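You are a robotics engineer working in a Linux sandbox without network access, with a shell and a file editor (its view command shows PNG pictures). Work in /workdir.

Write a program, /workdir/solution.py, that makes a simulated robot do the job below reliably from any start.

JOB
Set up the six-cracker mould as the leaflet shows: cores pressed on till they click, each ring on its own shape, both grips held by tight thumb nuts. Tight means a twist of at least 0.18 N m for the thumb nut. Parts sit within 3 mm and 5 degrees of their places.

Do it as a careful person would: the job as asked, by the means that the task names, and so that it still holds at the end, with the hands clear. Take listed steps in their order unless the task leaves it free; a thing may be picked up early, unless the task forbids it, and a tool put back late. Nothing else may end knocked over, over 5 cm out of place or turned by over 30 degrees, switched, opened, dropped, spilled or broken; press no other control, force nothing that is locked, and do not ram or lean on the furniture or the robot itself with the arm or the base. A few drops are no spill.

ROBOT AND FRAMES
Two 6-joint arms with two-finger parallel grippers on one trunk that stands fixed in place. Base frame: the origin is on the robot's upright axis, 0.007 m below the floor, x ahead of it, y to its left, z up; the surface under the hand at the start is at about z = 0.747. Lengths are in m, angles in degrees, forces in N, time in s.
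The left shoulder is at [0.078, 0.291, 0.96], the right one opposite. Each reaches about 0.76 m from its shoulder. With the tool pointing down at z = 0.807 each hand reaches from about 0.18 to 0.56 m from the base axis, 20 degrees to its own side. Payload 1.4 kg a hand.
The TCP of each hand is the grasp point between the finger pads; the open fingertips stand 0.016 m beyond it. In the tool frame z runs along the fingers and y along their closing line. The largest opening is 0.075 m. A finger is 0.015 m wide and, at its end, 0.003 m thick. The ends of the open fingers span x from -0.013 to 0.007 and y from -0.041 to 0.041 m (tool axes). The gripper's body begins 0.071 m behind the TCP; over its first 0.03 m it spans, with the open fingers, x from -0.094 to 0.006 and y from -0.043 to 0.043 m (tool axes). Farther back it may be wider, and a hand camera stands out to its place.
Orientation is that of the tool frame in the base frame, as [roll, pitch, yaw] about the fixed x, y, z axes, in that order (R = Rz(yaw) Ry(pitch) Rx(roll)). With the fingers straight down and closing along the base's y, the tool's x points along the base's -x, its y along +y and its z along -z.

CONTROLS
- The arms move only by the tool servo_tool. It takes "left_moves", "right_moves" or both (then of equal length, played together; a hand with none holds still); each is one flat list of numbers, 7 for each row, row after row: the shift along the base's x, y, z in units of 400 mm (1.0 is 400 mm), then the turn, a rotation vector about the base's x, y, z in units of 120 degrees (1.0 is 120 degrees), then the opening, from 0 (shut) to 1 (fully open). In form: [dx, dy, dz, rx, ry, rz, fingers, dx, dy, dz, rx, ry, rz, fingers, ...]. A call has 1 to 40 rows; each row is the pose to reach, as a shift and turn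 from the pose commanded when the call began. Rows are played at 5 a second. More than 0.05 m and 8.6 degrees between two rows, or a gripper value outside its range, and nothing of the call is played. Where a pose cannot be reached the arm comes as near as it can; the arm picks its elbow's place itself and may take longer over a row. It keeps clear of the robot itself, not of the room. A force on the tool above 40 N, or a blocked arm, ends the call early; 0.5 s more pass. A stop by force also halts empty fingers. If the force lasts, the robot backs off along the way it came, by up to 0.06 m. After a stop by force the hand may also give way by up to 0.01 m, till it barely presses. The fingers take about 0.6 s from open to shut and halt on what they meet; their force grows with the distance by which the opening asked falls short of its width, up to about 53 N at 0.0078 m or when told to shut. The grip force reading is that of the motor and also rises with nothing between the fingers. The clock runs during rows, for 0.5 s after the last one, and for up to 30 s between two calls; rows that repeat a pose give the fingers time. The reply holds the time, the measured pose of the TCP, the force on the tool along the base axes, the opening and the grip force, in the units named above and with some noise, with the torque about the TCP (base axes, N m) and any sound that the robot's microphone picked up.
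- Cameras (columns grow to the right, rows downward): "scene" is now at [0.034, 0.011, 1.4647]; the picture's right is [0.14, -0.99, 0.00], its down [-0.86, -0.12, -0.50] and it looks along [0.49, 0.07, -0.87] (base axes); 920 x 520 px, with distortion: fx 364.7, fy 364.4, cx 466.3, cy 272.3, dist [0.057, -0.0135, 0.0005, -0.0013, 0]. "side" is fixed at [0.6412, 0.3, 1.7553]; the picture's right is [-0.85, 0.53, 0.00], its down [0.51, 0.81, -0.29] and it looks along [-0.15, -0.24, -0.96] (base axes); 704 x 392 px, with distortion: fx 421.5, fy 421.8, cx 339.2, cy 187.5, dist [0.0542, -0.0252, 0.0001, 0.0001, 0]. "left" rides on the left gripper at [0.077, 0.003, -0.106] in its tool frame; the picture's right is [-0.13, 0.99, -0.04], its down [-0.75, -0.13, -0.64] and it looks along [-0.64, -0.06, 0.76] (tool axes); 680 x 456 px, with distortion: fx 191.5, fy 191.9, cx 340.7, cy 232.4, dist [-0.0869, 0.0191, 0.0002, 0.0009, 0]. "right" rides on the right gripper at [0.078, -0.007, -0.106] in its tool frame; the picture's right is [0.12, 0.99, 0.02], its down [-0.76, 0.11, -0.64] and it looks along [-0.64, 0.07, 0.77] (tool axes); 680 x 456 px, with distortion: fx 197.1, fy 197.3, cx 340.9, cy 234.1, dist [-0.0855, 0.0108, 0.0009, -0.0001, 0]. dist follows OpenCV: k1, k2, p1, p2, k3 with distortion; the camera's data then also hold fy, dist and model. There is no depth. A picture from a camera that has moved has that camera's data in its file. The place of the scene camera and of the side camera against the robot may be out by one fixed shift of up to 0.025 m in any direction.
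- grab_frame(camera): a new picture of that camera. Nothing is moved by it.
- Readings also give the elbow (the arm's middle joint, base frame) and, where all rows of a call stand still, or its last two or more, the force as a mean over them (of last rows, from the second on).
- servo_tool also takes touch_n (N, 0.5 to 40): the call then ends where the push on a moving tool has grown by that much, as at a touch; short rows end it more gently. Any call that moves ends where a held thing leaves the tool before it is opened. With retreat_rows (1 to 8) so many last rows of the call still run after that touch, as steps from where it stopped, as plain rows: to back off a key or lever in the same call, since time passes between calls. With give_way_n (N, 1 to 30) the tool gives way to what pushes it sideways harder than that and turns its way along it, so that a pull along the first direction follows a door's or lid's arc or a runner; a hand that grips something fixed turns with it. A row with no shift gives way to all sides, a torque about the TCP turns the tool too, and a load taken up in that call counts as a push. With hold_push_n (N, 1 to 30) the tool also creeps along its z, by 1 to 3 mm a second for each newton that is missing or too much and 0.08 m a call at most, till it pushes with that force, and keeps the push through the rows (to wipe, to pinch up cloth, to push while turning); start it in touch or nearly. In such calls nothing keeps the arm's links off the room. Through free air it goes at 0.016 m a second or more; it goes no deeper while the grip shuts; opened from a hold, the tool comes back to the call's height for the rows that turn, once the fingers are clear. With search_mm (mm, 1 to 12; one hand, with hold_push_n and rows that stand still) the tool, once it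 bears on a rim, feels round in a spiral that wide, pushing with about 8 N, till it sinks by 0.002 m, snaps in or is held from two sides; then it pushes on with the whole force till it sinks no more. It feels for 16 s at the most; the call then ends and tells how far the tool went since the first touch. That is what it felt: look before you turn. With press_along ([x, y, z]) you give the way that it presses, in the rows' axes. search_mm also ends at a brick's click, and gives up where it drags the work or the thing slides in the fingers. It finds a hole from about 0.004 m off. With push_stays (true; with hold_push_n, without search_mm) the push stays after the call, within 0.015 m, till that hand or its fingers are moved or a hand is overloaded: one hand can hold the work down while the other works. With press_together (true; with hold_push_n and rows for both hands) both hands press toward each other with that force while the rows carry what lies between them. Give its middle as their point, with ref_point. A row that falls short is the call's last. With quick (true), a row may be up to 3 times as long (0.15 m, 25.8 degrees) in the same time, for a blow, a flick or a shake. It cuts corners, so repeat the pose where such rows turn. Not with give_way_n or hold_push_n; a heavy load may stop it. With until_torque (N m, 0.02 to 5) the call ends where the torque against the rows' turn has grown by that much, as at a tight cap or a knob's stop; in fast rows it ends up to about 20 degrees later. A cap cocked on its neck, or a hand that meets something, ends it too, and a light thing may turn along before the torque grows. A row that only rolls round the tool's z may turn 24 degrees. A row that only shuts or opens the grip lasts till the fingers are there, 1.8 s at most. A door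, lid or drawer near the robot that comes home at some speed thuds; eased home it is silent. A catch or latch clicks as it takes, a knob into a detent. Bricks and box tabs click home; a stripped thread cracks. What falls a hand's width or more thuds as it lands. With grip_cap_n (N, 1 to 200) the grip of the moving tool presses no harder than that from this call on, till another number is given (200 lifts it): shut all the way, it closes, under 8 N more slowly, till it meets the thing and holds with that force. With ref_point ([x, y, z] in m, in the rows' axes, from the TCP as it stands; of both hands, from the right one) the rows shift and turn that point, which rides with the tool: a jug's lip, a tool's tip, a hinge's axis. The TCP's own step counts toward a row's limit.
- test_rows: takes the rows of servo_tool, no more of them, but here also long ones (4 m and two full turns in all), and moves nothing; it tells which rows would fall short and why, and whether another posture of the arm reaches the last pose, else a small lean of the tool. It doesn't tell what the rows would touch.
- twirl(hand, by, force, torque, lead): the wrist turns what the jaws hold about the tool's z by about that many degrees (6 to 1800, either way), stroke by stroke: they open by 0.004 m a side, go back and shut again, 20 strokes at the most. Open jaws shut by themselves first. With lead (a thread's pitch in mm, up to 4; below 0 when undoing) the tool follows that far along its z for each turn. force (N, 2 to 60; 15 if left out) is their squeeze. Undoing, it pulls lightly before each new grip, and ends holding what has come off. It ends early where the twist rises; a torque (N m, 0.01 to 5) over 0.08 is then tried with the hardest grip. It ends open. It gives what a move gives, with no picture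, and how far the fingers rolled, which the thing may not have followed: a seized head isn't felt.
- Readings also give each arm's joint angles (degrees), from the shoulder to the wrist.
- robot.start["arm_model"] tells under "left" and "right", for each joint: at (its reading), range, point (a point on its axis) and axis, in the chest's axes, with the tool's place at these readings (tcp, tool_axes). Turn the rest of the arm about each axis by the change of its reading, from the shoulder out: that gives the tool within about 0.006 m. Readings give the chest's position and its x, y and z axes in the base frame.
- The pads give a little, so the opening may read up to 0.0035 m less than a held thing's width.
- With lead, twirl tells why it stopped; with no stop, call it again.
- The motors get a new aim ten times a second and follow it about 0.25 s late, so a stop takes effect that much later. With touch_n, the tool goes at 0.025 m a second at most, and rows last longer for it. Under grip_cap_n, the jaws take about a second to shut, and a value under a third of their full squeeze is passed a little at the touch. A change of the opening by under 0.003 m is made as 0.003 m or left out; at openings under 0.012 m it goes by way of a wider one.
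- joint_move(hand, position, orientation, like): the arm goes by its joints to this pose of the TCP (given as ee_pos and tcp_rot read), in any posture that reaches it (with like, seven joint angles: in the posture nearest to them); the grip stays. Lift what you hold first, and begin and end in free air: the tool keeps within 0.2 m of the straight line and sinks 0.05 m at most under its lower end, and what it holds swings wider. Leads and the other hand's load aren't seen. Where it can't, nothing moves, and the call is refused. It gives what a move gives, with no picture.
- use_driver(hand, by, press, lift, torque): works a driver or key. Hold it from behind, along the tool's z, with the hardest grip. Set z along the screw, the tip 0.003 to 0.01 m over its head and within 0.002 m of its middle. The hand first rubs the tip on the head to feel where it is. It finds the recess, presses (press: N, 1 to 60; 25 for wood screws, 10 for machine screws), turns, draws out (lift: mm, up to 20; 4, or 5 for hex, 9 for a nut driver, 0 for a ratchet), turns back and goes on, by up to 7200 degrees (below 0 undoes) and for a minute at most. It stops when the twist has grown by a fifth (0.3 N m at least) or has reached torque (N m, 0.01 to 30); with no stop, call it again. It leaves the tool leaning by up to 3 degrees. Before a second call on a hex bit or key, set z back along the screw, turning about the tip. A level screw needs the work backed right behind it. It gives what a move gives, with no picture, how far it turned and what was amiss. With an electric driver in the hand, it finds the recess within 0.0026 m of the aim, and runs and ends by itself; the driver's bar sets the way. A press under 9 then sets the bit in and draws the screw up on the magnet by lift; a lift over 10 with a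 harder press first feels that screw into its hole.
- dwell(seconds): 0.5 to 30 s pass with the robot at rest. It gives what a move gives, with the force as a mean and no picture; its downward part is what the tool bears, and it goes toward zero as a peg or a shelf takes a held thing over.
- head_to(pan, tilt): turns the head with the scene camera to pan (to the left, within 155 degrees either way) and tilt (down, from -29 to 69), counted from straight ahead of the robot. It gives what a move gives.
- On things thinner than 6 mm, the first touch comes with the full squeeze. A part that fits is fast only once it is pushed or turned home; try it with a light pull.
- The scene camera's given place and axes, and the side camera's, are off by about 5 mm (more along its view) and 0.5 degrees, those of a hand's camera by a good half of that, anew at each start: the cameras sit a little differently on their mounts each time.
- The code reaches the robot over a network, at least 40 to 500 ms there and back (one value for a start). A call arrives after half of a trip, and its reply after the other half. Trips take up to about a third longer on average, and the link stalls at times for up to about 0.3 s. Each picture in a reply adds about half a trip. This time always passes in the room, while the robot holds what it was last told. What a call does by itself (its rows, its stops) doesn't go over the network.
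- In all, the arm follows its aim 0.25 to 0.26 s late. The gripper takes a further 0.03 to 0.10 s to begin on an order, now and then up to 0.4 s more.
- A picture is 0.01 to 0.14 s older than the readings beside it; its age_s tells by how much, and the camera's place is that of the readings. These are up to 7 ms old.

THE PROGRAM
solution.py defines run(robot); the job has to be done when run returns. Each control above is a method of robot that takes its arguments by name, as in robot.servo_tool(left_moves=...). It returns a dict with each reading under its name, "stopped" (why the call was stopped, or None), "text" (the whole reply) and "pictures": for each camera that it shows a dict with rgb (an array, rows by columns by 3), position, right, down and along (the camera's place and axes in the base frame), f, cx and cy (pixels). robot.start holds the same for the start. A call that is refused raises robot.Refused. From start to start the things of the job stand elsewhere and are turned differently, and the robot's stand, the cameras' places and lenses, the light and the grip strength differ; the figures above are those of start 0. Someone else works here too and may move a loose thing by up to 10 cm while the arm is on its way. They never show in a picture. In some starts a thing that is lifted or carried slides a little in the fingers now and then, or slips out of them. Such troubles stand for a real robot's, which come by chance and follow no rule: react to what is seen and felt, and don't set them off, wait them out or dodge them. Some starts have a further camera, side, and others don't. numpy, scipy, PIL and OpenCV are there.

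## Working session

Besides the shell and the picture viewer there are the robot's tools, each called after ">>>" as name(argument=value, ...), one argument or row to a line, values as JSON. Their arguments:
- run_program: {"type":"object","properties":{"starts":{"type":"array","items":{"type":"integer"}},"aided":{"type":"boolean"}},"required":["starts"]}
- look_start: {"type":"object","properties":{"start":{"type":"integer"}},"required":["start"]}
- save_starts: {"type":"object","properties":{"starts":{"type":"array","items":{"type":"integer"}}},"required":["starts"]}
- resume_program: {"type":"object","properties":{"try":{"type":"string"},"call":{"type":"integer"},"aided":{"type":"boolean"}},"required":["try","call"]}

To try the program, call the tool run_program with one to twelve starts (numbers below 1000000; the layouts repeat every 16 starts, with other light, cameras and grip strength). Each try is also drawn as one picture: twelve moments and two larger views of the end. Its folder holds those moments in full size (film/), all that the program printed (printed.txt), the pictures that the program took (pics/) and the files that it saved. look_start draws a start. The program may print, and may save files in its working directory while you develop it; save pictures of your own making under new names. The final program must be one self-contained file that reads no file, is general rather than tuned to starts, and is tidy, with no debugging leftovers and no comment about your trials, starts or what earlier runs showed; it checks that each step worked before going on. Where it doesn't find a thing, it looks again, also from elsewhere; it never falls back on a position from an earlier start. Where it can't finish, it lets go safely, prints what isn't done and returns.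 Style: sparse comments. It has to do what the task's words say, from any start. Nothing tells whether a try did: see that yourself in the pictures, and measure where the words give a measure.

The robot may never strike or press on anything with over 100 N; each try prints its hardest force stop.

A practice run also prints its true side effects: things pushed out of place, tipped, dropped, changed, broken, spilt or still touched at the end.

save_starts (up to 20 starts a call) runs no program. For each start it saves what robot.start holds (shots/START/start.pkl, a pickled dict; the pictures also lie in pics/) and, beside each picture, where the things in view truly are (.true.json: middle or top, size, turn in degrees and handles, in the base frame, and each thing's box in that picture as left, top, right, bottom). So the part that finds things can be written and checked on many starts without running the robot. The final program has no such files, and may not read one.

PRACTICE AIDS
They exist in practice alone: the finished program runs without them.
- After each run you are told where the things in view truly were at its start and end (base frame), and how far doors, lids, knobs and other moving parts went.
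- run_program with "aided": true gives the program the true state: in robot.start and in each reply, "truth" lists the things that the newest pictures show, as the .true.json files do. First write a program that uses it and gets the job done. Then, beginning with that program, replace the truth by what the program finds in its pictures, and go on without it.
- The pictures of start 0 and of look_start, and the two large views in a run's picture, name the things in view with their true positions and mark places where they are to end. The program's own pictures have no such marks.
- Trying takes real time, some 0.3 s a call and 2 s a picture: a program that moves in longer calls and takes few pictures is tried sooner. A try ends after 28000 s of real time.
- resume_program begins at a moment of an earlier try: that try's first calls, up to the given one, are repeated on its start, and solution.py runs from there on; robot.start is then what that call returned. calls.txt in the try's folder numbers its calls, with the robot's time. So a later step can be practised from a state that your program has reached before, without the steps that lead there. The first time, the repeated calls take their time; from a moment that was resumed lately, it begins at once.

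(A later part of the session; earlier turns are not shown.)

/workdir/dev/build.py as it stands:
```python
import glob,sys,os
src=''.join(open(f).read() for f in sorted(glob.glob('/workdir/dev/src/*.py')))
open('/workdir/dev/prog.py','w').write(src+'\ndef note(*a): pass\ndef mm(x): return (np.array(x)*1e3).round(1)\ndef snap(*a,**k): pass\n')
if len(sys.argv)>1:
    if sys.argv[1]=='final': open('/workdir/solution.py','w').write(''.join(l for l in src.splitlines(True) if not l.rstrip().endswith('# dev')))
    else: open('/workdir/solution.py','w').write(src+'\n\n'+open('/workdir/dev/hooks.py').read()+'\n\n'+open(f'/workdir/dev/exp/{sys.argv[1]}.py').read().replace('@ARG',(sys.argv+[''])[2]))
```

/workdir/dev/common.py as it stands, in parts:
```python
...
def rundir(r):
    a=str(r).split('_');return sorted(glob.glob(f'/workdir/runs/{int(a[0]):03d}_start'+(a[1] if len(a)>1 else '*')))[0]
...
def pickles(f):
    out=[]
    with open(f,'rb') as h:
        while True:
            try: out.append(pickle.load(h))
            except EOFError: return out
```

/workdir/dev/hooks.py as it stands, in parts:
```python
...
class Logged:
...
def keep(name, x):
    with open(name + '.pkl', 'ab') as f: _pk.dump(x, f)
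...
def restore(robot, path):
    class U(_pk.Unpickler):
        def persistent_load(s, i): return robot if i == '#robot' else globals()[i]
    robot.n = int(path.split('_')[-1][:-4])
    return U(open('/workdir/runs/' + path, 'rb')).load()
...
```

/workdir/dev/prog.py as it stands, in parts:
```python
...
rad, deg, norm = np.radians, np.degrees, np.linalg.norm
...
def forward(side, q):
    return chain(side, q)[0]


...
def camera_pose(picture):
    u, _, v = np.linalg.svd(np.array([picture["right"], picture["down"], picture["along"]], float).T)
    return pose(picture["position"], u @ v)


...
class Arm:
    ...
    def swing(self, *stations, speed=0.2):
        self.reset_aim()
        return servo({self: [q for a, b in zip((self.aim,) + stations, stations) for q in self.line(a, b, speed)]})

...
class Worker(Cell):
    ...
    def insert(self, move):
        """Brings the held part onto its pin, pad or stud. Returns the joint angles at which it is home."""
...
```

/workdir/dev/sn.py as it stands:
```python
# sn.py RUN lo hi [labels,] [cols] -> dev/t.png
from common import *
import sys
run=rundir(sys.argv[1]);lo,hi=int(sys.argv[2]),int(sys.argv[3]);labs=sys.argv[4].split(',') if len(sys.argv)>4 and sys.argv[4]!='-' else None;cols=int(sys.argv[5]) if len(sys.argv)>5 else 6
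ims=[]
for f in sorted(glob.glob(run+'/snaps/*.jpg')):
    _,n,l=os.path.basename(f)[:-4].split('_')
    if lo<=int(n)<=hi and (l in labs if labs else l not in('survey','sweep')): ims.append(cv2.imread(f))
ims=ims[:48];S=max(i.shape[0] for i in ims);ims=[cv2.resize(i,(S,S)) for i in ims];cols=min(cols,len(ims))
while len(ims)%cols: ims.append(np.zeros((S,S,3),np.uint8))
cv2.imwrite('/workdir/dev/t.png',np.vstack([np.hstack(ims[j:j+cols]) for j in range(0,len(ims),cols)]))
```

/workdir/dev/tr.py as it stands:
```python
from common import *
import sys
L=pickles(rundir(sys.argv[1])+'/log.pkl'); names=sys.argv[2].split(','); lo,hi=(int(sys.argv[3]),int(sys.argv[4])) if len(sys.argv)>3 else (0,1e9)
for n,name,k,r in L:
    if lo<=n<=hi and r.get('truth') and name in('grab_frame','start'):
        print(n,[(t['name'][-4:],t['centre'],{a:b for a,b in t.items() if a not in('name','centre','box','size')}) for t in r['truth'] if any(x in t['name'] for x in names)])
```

View /workdir/dev/t.png

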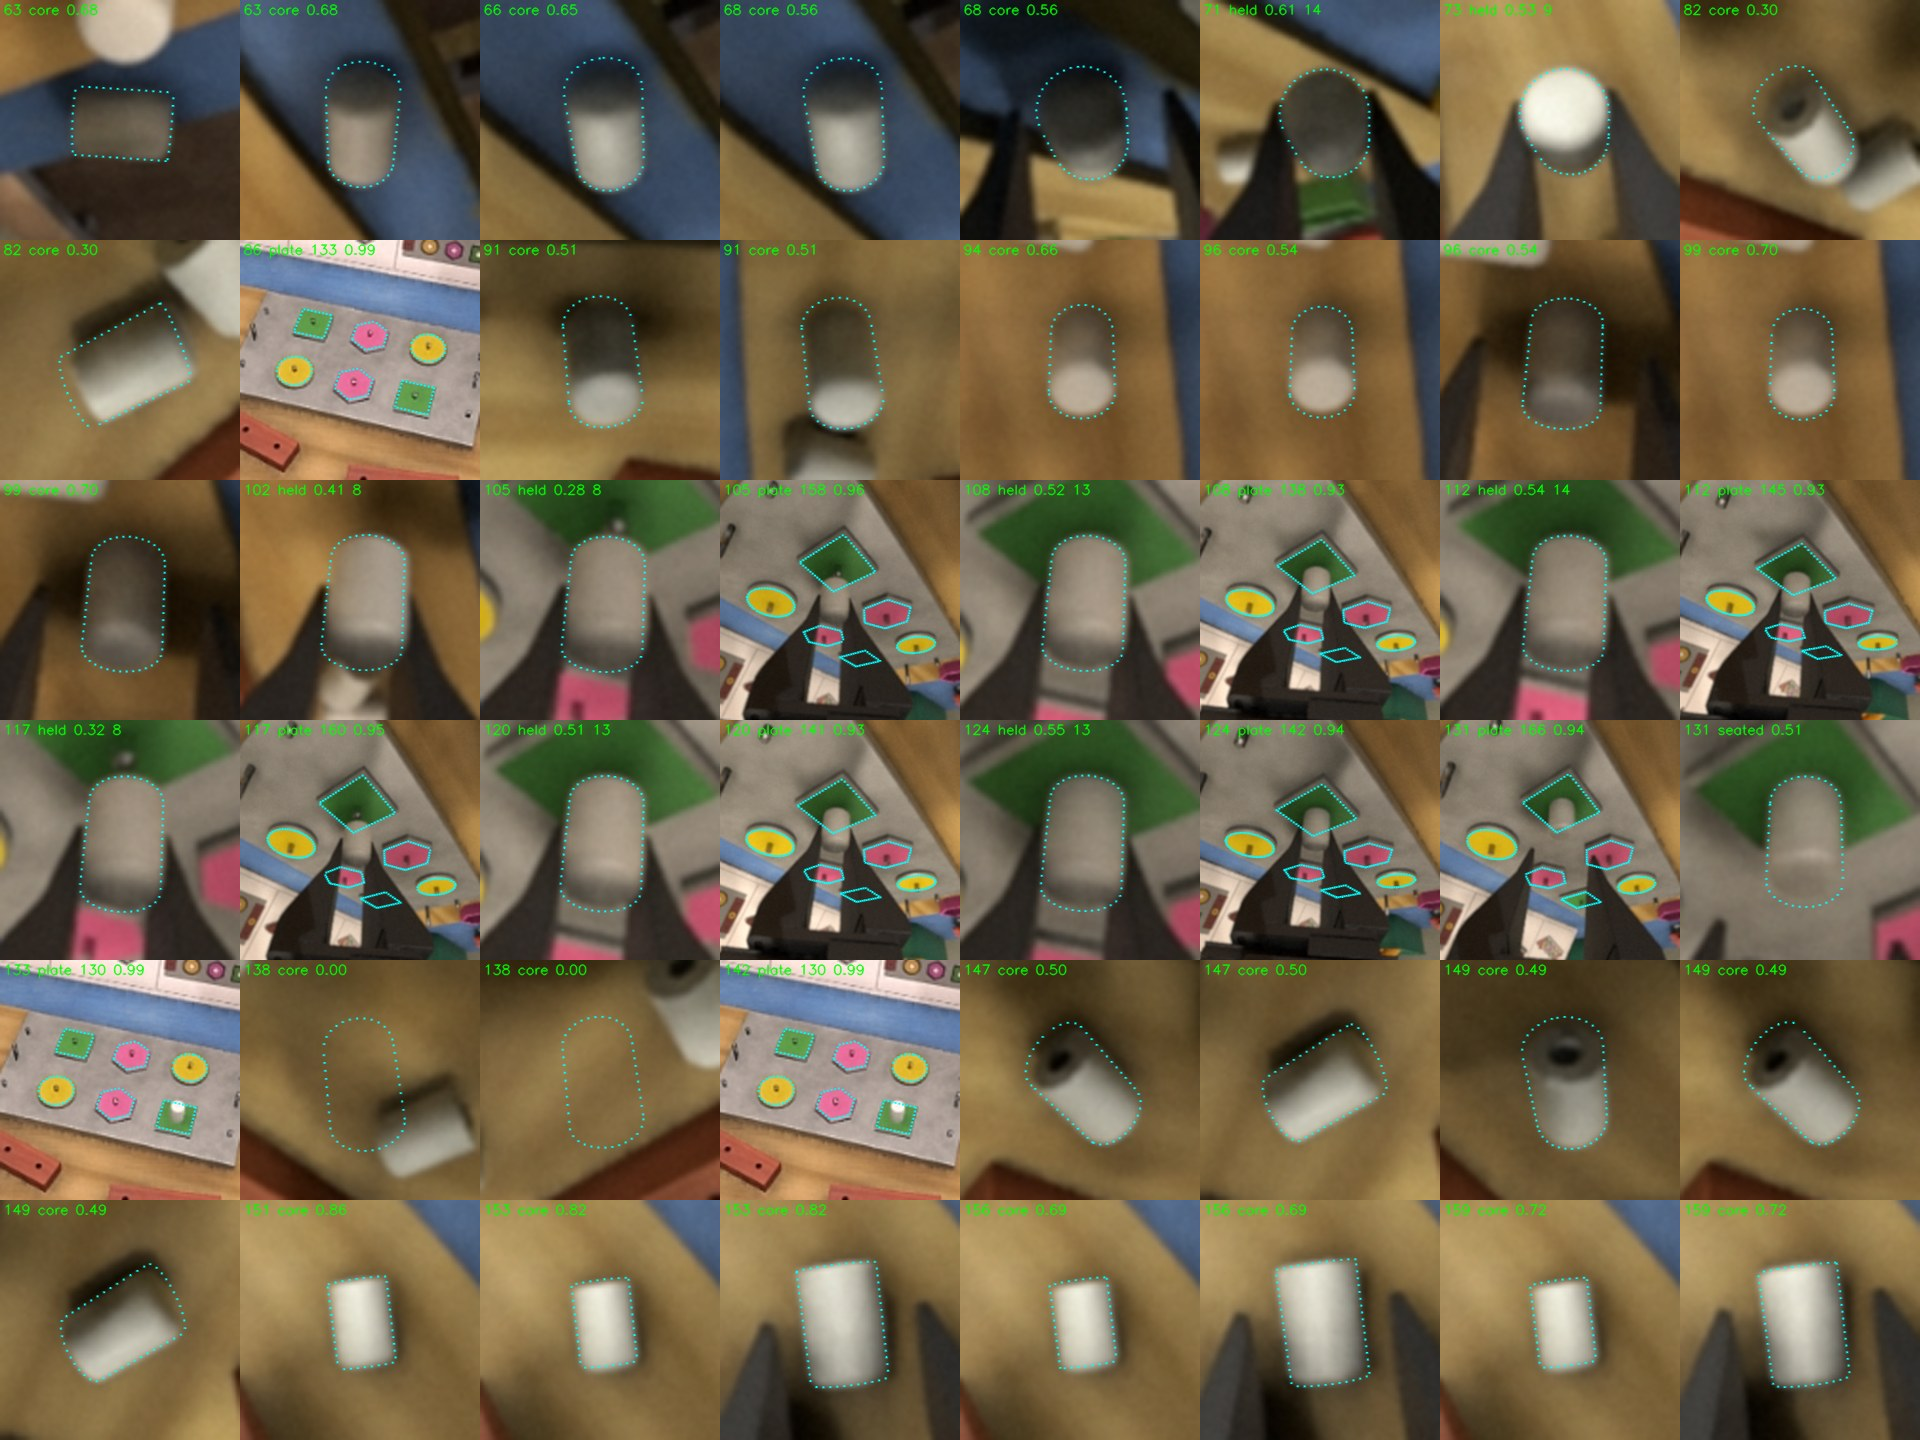

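```bash
cd /workdir && cat > dev/lg.py <<'E'
from common import *
import sys
L=pickles(rundir(sys.argv[1])+'/log.pkl');a=sys.argv[2];lo,hi=int(sys.argv[3]),int(sys.argv[4])
for n,name,k,r in L:
    if lo<=n<=hi:
        if a+'_ee_pos' not in r: print(n,name,k.get('camera'),r.get('refused',''));continue
        print(n,name[:6],len(k.get(a+'_moves',[]))//7,r['t'],r[a+'_ee_pos'],np.delete(r[a+'_joint angles'],2),r[a+'_contact_force'],r[a+'_torque'],r[a+'_finger_gap'],(r['stopped'] or '')[:60],[l for l in r['text'].splitlines() if l.startswith('heard')])
E
python3 dev/lg.py 27_0 left 70 79; python3 dev/lg.py 27_0 left 150 161;  python3 dev/lg.py 27_0 left 472 478; python3 dev/tr.py 27_0 core 70 83 | cut -c1-900
```

```text
70 servo_ 5 102.4 [0.2854, 0.1304, 0.8077] [ 50.9  21.2 124.4  44.2 127.7 102.9] [-0.1, -0.5, -2.7] [0.0, -0.05, 0.02] 0.0163  []
71 grab_frame left 
72 servo_ 18 106.9 [0.3652, 0.1752, 0.8163] [-0.3 47.2 96.9 59.9 53.4 51.1] [-2.6, -0.6, 2.5] [0.05, -0.02, -0.02] 0.0163  []
73 grab_frame left 
74 servo_ 7 109.1 [0.3646, 0.1719, 0.7789] [ 1.  50.7 98.5 52.3 55.8 53.6] [3.7, 0.2, 1.0] [0.13, -0.07, -0.04] 0.0163  []
75 servo_ 3 110.3 [0.3652, 0.1727, 0.7788] [ 0.9 50.7 98.5 52.2 55.8 53.6] [1.7, 0.0, 2.6] [0.18, -0.12, -0.03] 0.0163  []
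76 servo_ 2 111.3 [0.3649, 0.1717, 0.7799] [ 1.  50.6 98.5 52.4 55.6 53.7] [0.0, 0.4, 0.0] [-0.08, -0.03, -0.04] 0.0163  []
77 servo_ 3 112.8 [0.3648, 0.1723, 0.7797] [ 0.8 50.7 98.5 52.4 55.6 53.6] [-1.8, -1.2, 0.9] [-0.02, 0.0, -0.02] 0.0371  []
78 servo_ 4 114.2 [0.3641, 0.173, 0.8136] [-0.3 48.2 96.9 59.9 52.4 51.4] [-0.4, -0.7, -0.4] [0.04, -0.08, -0.02] 0.0371  []
79 servo_ 16 118.1 [0.3624, 0.1633, 0.8337] [ 30.1   9.9 131.2  15.5 111.2  41.2] [3.3, -1.9, -0.7] [0.0, 0.09, 0.0] 0.0751  []
150 servo_ 13 259.7 [0.3594, 0.1337, 0.8306] [11.3 41.  95.2 58.5 63.3 49.5] [0.4, -0.9, 0.3] [0.01, 0.01, -0.01] 0.0751  []
151 grab_frame left 
152 servo_ 9 262.4 [0.3509, 0.1372, 0.7732] [12.1 48.3 96.9 51.6 66.3 51.5] [0.3, 0.2, 6.6] [0.52, -0.82, 0.08] 0.0303  []
153 grab_frame left 
154 servo_ 4 264.0 [0.3499, 0.1386, 0.8015] [11.1 46.2 94.9 58.  64.1 49.4] [0.2, -0.6, -2.5] [0.0, -0.1, 0.03] 0.0306  []
155 servo_ 7 266.0 [0.3506, 0.1347, 0.7729] [12.4 48.2 97.1 51.2 66.  51.7] [1.3, 1.5, 6.0] [0.56, -0.92, 0.11] 0.0303  []
156 grab_frame left 
157 servo_ 4 267.7 [0.3509, 0.1347, 0.8036] [11.4 45.7 95.2 57.3 63.5 49.7] [-3.2, -0.8, -0.6] [0.09, -0.08, 0.02] 0.0306  []
158 servo_ 7 269.7 [0.3493, 0.1343, 0.7738] [12.4 48.3 97.1 51.5 65.8 51.6] [1.9, 0.8, 5.1] [0.42, -0.64, 0.01] 0.0303  []
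159 grab_frame left 
160 servo_ 4 271.3 [0.3495, 0.1342, 0.8039] [11.4 45.9 95.2 57.7 63.1 49.6] [-1.2, -0.8, -2.2] [0.03, -0.07, 0.01] 0.0306  []
161 servo_ 3 272.7 [0.3511, 0.1339, 0.8057] [11.5 45.9 94.6 58.2 63.1 49.6] [-0.2, -0.6, -1.3] [0.02, -0.03, 0.05] 0.0  []
472 grab_frame left 
473 servo_ 4 862.9 [0.3501, 0.1368, 0.8025] [11.9 47.3 92.6 60.1 64.9 47.1] [1.4, -0.1, -2.9] [0.04, -0.03, 0.02] 0.0306  []
474 servo_ 7 864.9 [0.3513, 0.1344, 0.7736] [13.  49.7 94.1 54.  66.9 49. ] [1.4, 2.4, 7.7] [0.43, -0.98, 0.19] 0.0306  []
475 grab_frame left 
476 servo_ 4 866.6 [0.3517, 0.1349, 0.8028] [12.  47.5 92.3 60.  64.3 46.9] [-3.6, -0.6, -0.2] [0.12, -0.07, 0.0] 0.0306  []
477 servo_ 7 868.6 [0.3504, 0.1348, 0.7749] [12.8 49.6 94.3 54.2 66.5 48.8] [0.3, 0.2, -0.1] [0.06, -0.12, 0.05] 0.0306 stopped in row 7 (left hand): the force on the tool passed i []
478 dwell 0 869.8 [0.3504, 0.1348, 0.7748] [12.8 49.6 94.3 54.2 66.5 48.8] [-0.1, 0.0, 0.7] [0.04, -0.08, 0.02] 0.0306  []
71 [('core', [0.393, 0.211, 0.764], {'yaw': 46.0, 'tilt': 90, 'foot_top_z': [0.756, 0.773]}), ('core', [0.289, 0.141, 0.796], {'yaw': 0.0, 'tilt': 88, 'foot_top_z': [0.787, 0.805]}), ('core', [0.332, 0.107, 0.768], {'yaw': 144.0, 'tilt': 0, 'foot_top_z': [0.756, 0.781]}), ('core', [0.322, 0.064, 0.764], {'yaw': 60.0, 'tilt': 90, 'foot_top_z': [0.756, 0.773]}), ('core', [0.316, -0.01, 0.764], {'yaw': 74.0, 'tilt': 90, 'foot_top_z': [0.756, 0.773]}), ('core', [0.319, -0.083, 0.764], {'yaw': -97.0, 'tilt': 90, 'foot_top_z': [0.756, 0.773]})]
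73 [('core', [0.393, 0.211, 0.764], {'yaw': 46.0, 'tilt': 90, 'foot_top_z': [0.756, 0.773]}), ('core', [0.366, 0.169, 0.813], {'yaw': 62.0, 'tilt': 6, 'foot_top_z': [0.8, 0.827]}), ('core', [0.332, 0.107, 0.768], {'yaw': 144.0, 'tilt': 0, 'foot_top_z': [0.756, 0.781]}), ('core', [0.322, 0.064, 0.764], {'yaw': 60.0, 'tilt': 90, 'foot_top_z': [0.756, 0.773]}), ('core', [0.316, -0.01, 0.764], {'yaw': 74.0, 'tilt': 90, 'foot_top_z': [0.756, 0.773]}), ('core', [0.319, -0.083, 0.764], {'yaw': -97.0, 'tilt': 90, 'foot_top_z': [0.756, 0.773]})]
80 [('core', [0.392, 0.21, 0.764], {'yaw': -127.0, 'tilt': 90, 'foot_top_z': [0.753, 0.775]}), ('core', [0.379, 0.186, 0.764], {'yaw': 129.0, 'tilt': 90, 'foot_top_z': [0.755, 0.773]}), ('core', [0.332, 0.107, 0.768], {'yaw': 144.0, 'tilt': 0, 'foot_top_z': [0.756, 0.781]}), ('core', [0.323, 0.065, 0.764], {'yaw': 51.0, 'tilt': 90, 'foot_top_z': [0.754, 0.774]}), ('core', [0.317, -0.008, 0.764], {'yaw': 61.0, 'tilt': 90, 'foot_top_z': [0.754, 0.774]}), ('core', [0.319, -0.085, 0.764], {'yaw': -82.0, 'tilt': 90, 'foot_top_z': [0.754, 0.774]})]
82 [('core', [0.392, 0.21, 0.764], {'yaw': -127.0, 'tilt': 90, 'foot_top_z': [0.753, 0.775]}), ('core', [0.379, 0.186, 0.764], {'yaw': 129.0, 'tilt': 90, 'foot_top_z': [0.755, 0.773]}), ('core', [0.332, 0.107, 0.768], {'yaw': 144.0, 'tilt': 0, 'foot_top_z': [0.756, 0.781]}), ('core', [0.323, 0.065, 0.764], {'yaw': 51.0, 'tilt': 90, 'foot_top_z': [0.754, 0.774]}), ('core', [0.317, -0.008, 0.764], {'yaw': 61.0, 'tilt': 90, 'foot_top_z': [0.754, 0.774]}), ('core', [0.319, -0.085, 0.764], {'yaw': -82.0, 'tilt': 90, 'foot_top_z': [0.754, 0.774]})]
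```

View /workdir/runs/027_start0/film.png

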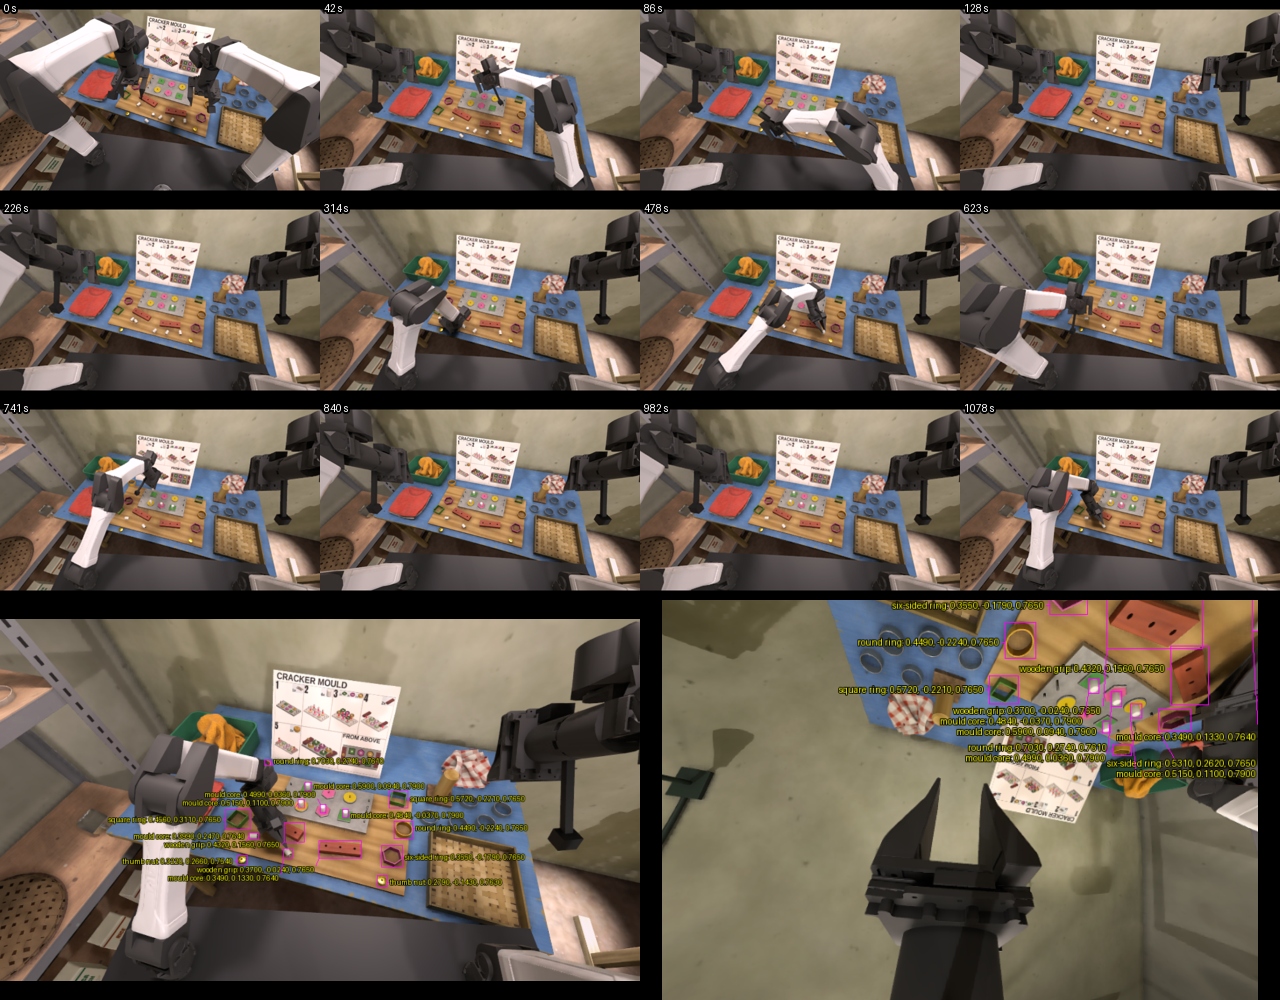

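```bash
cd /workdir
cat > dev/exp/hand.py <<'E'
def run(robot):
    robot = Logged(robot, pics=True); job = restore(robot, '027_start0/state_59.pkl'); a = job.arms[0]
    robot.head_to(pan=15, tilt=45); out = []
    for j6, op in ((0, .075), (45, .075), (90, .075), (-45, .075), (-45, .03), (-90, 0.03), (45, 0.03)):
        a.opening = op; a.swing(np.r_[rad([10, -10, 70, 30, -70, j6])])
        p = robot.grab_frame(camera='scene')['pictures']['scene']; out.append((robot.n, job.head_error @ camera_pose(p), a.tool, a.gap))
    keep('hand', out)
E
python3 dev/build.py hand; python3 - <<'E'
import sys; sys.path.insert(0,'dev')
from prog import *
for s in (70,-70): print(forward(-1,rad([10,-10,70,30,s,0])).round(2))
E
```

```text
[[ 0.   -0.87  0.5   0.37]
 [-0.    0.5   0.87  0.4 ]
 [-1.   -0.    0.    1.35]
 [ 0.    0.    0.    1.  ]]
[[ 0.    0.98  0.17  0.32]
 [-0.    0.17 -0.98  0.1 ]
 [-1.    0.    0.    1.35]
 [ 0.    0.    0.    1.  ]]
```

```bash
cd /workdir && sed -i 's/tilt=45/tilt=25/; s/((0, .075), (45, .075), (90, .075), (-45, .075), (-45, .03), (-90, 0.03), (45, 0.03))/((20, .075), (-20, .075), (70, .075), (-70, .075), (-70, 0.03), (70, 0.03))/' dev/exp/hand.py && python3 dev/build.py hand
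```

```text
(no output)
```

>>> resume_program(
  try="027_start0",
  call=59,
)

```text
start 0: the program ran to its end; ended at 100 s after 13 calls; force stops 0; side effects: none; picture: runs/028_start0/film.png
truly, at the start (base frame, m): round ring middle [0.702, 0.274, 0.761], turned -53.0 degrees; six-sided ring middle [0.529, 0.263, 0.765], turned -44.0 degrees; square ring middle [0.452, 0.314, 0.765], turned -28.0 degrees; round ring middle [0.447, -0.223, 0.765], turned -37.0 degrees; six-sided ring middle [0.354, -0.178, 0.765], turned 37.0 degrees; square ring middle [0.57, -0.22, 0.765], turned -106.0 degrees; wooden grip middle [0.429, 0.158, 0.765], turned 63.0 degrees; wooden grip middle [0.37, -0.025, 0.765], turned 86.0 degrees; mould core middle [0.393, 0.211, 0.764], turned 46.0 degrees; mould core middle [0.292, 0.14, 0.755], turned -129.0 degrees; mould core middle [0.332, 0.107, 0.768], turned 144.0 degrees; mould core middle [0.322, 0.064, 0.764], turned 60.0 degrees; mould core middle [0.316, -0.01, 0.764], turned 74.0 degrees; mould core middle [0.319, -0.083, 0.764], turned -97.0 degrees; thumb nut middle [0.322, 0.266, 0.754], turned -180.0 degrees; thumb nut middle [0.277, -0.143, 0.763], turned 152.0 degrees
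truly, at the end (base frame, m): round ring middle [0.702, 0.274, 0.761], turned -53.0 degrees; six-sided ring middle [0.529, 0.263, 0.765], turned -44.0 degrees; square ring middle [0.452, 0.314, 0.765], turned -28.0 degrees; round ring middle [0.447, -0.223, 0.765], turned -37.0 degrees; six-sided ring middle [0.354, -0.178, 0.765], turned 37.0 degrees; square ring middle [0.57, -0.22, 0.765], turned -106.0 degrees; wooden grip middle [0.429, 0.158, 0.765], turned 63.0 degrees; wooden grip middle [0.37, -0.025, 0.765], turned 86.0 degrees; mould core middle [0.393, 0.211, 0.764], turned 46.0 degrees; mould core middle [0.292, 0.14, 0.755], turned -129.0 degrees; mould core middle [0.332, 0.107, 0.768], turned 144.0 degrees; mould core middle [0.322, 0.064, 0.764], turned 60.0 degrees; mould core middle [0.316, -0.01, 0.764], turned 74.0 degrees; mould core middle [0.319, -0.083, 0.764], turned -97.0 degrees; thumb nut middle [0.322, 0.266, 0.754], turned -180.0 degrees; thumb nut middle [0.277, -0.143, 0.763], turned 152.0 degrees
```

```bash
cd /workdir && wc -l dev/src/*.py && ls dev dev/exp runs
```

```text
  149 dev/src/a_geometry.py
  326 dev/src/b_vision.py
  158 dev/src/c_parts.py
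  224 dev/src/d_arm.py
   77 dev/src/e_calib.py
  273 dev/src/f_bench.py
  186 dev/src/g_plan.py
  184 dev/src/h_cell.py
  302 dev/src/i_handling.py
  111 dev/src/j_job.py
 1990 total
dev:
__pycache__
build.py
c1.pkl
c1.png
c1.py
c2.png
c2.py
c3.png
c3.py
c4.py
c5.py
c6.pkl
c6.py
cal0.pkl
cal0.py
cal1.py
cal2.py
col0.py
common.py
crop.py
data.py
ds
ed.py
exp
fing0.py
h1.py
hooks.py
j1.py
kin.py
kin0.py
lg.py
list.py
m0.png
m1.png
mont.py
o1.py
o2.py
o3.py
o4.py
p1.py
prog.py
rob.py
s0.py
s1.py
s2.py
s3.py
s4.py
s5.py
s6.py
s7.py
sn.py
src
src_v1
st.py
t.png
t1.png
tile.py
tr.py
v0.py
viz.py

dev/exp:
base.txt
core1.py
core2.py
data.py
drag1.py
drag2.py
full.py
hand.py
nut1.py
settle.py

runs:
003_start0
004_start0
005_start0
006_start0
006_start16
007_start0
008_start0
008_start2
009_start11
009_start12
009_start13
009_start14
009_start17
009_start2
009_start3
009_start31
009_start4
009_start5
009_start8
009_start9
010_start0
010_start5
011_start0
011_start1
011_start10
011_start12
011_start13
011_start15
011_start2
011_start21
011_start4
011_start6
011_start7
011_start8
012_start0
013_start0
014_start0
015_start0
016_start0
017_start0
018_start0
019_start0
020_start0
021_start21
022_start21
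023_start21
024_start21
025_start21
026_start0
027_start0
028_start0
```

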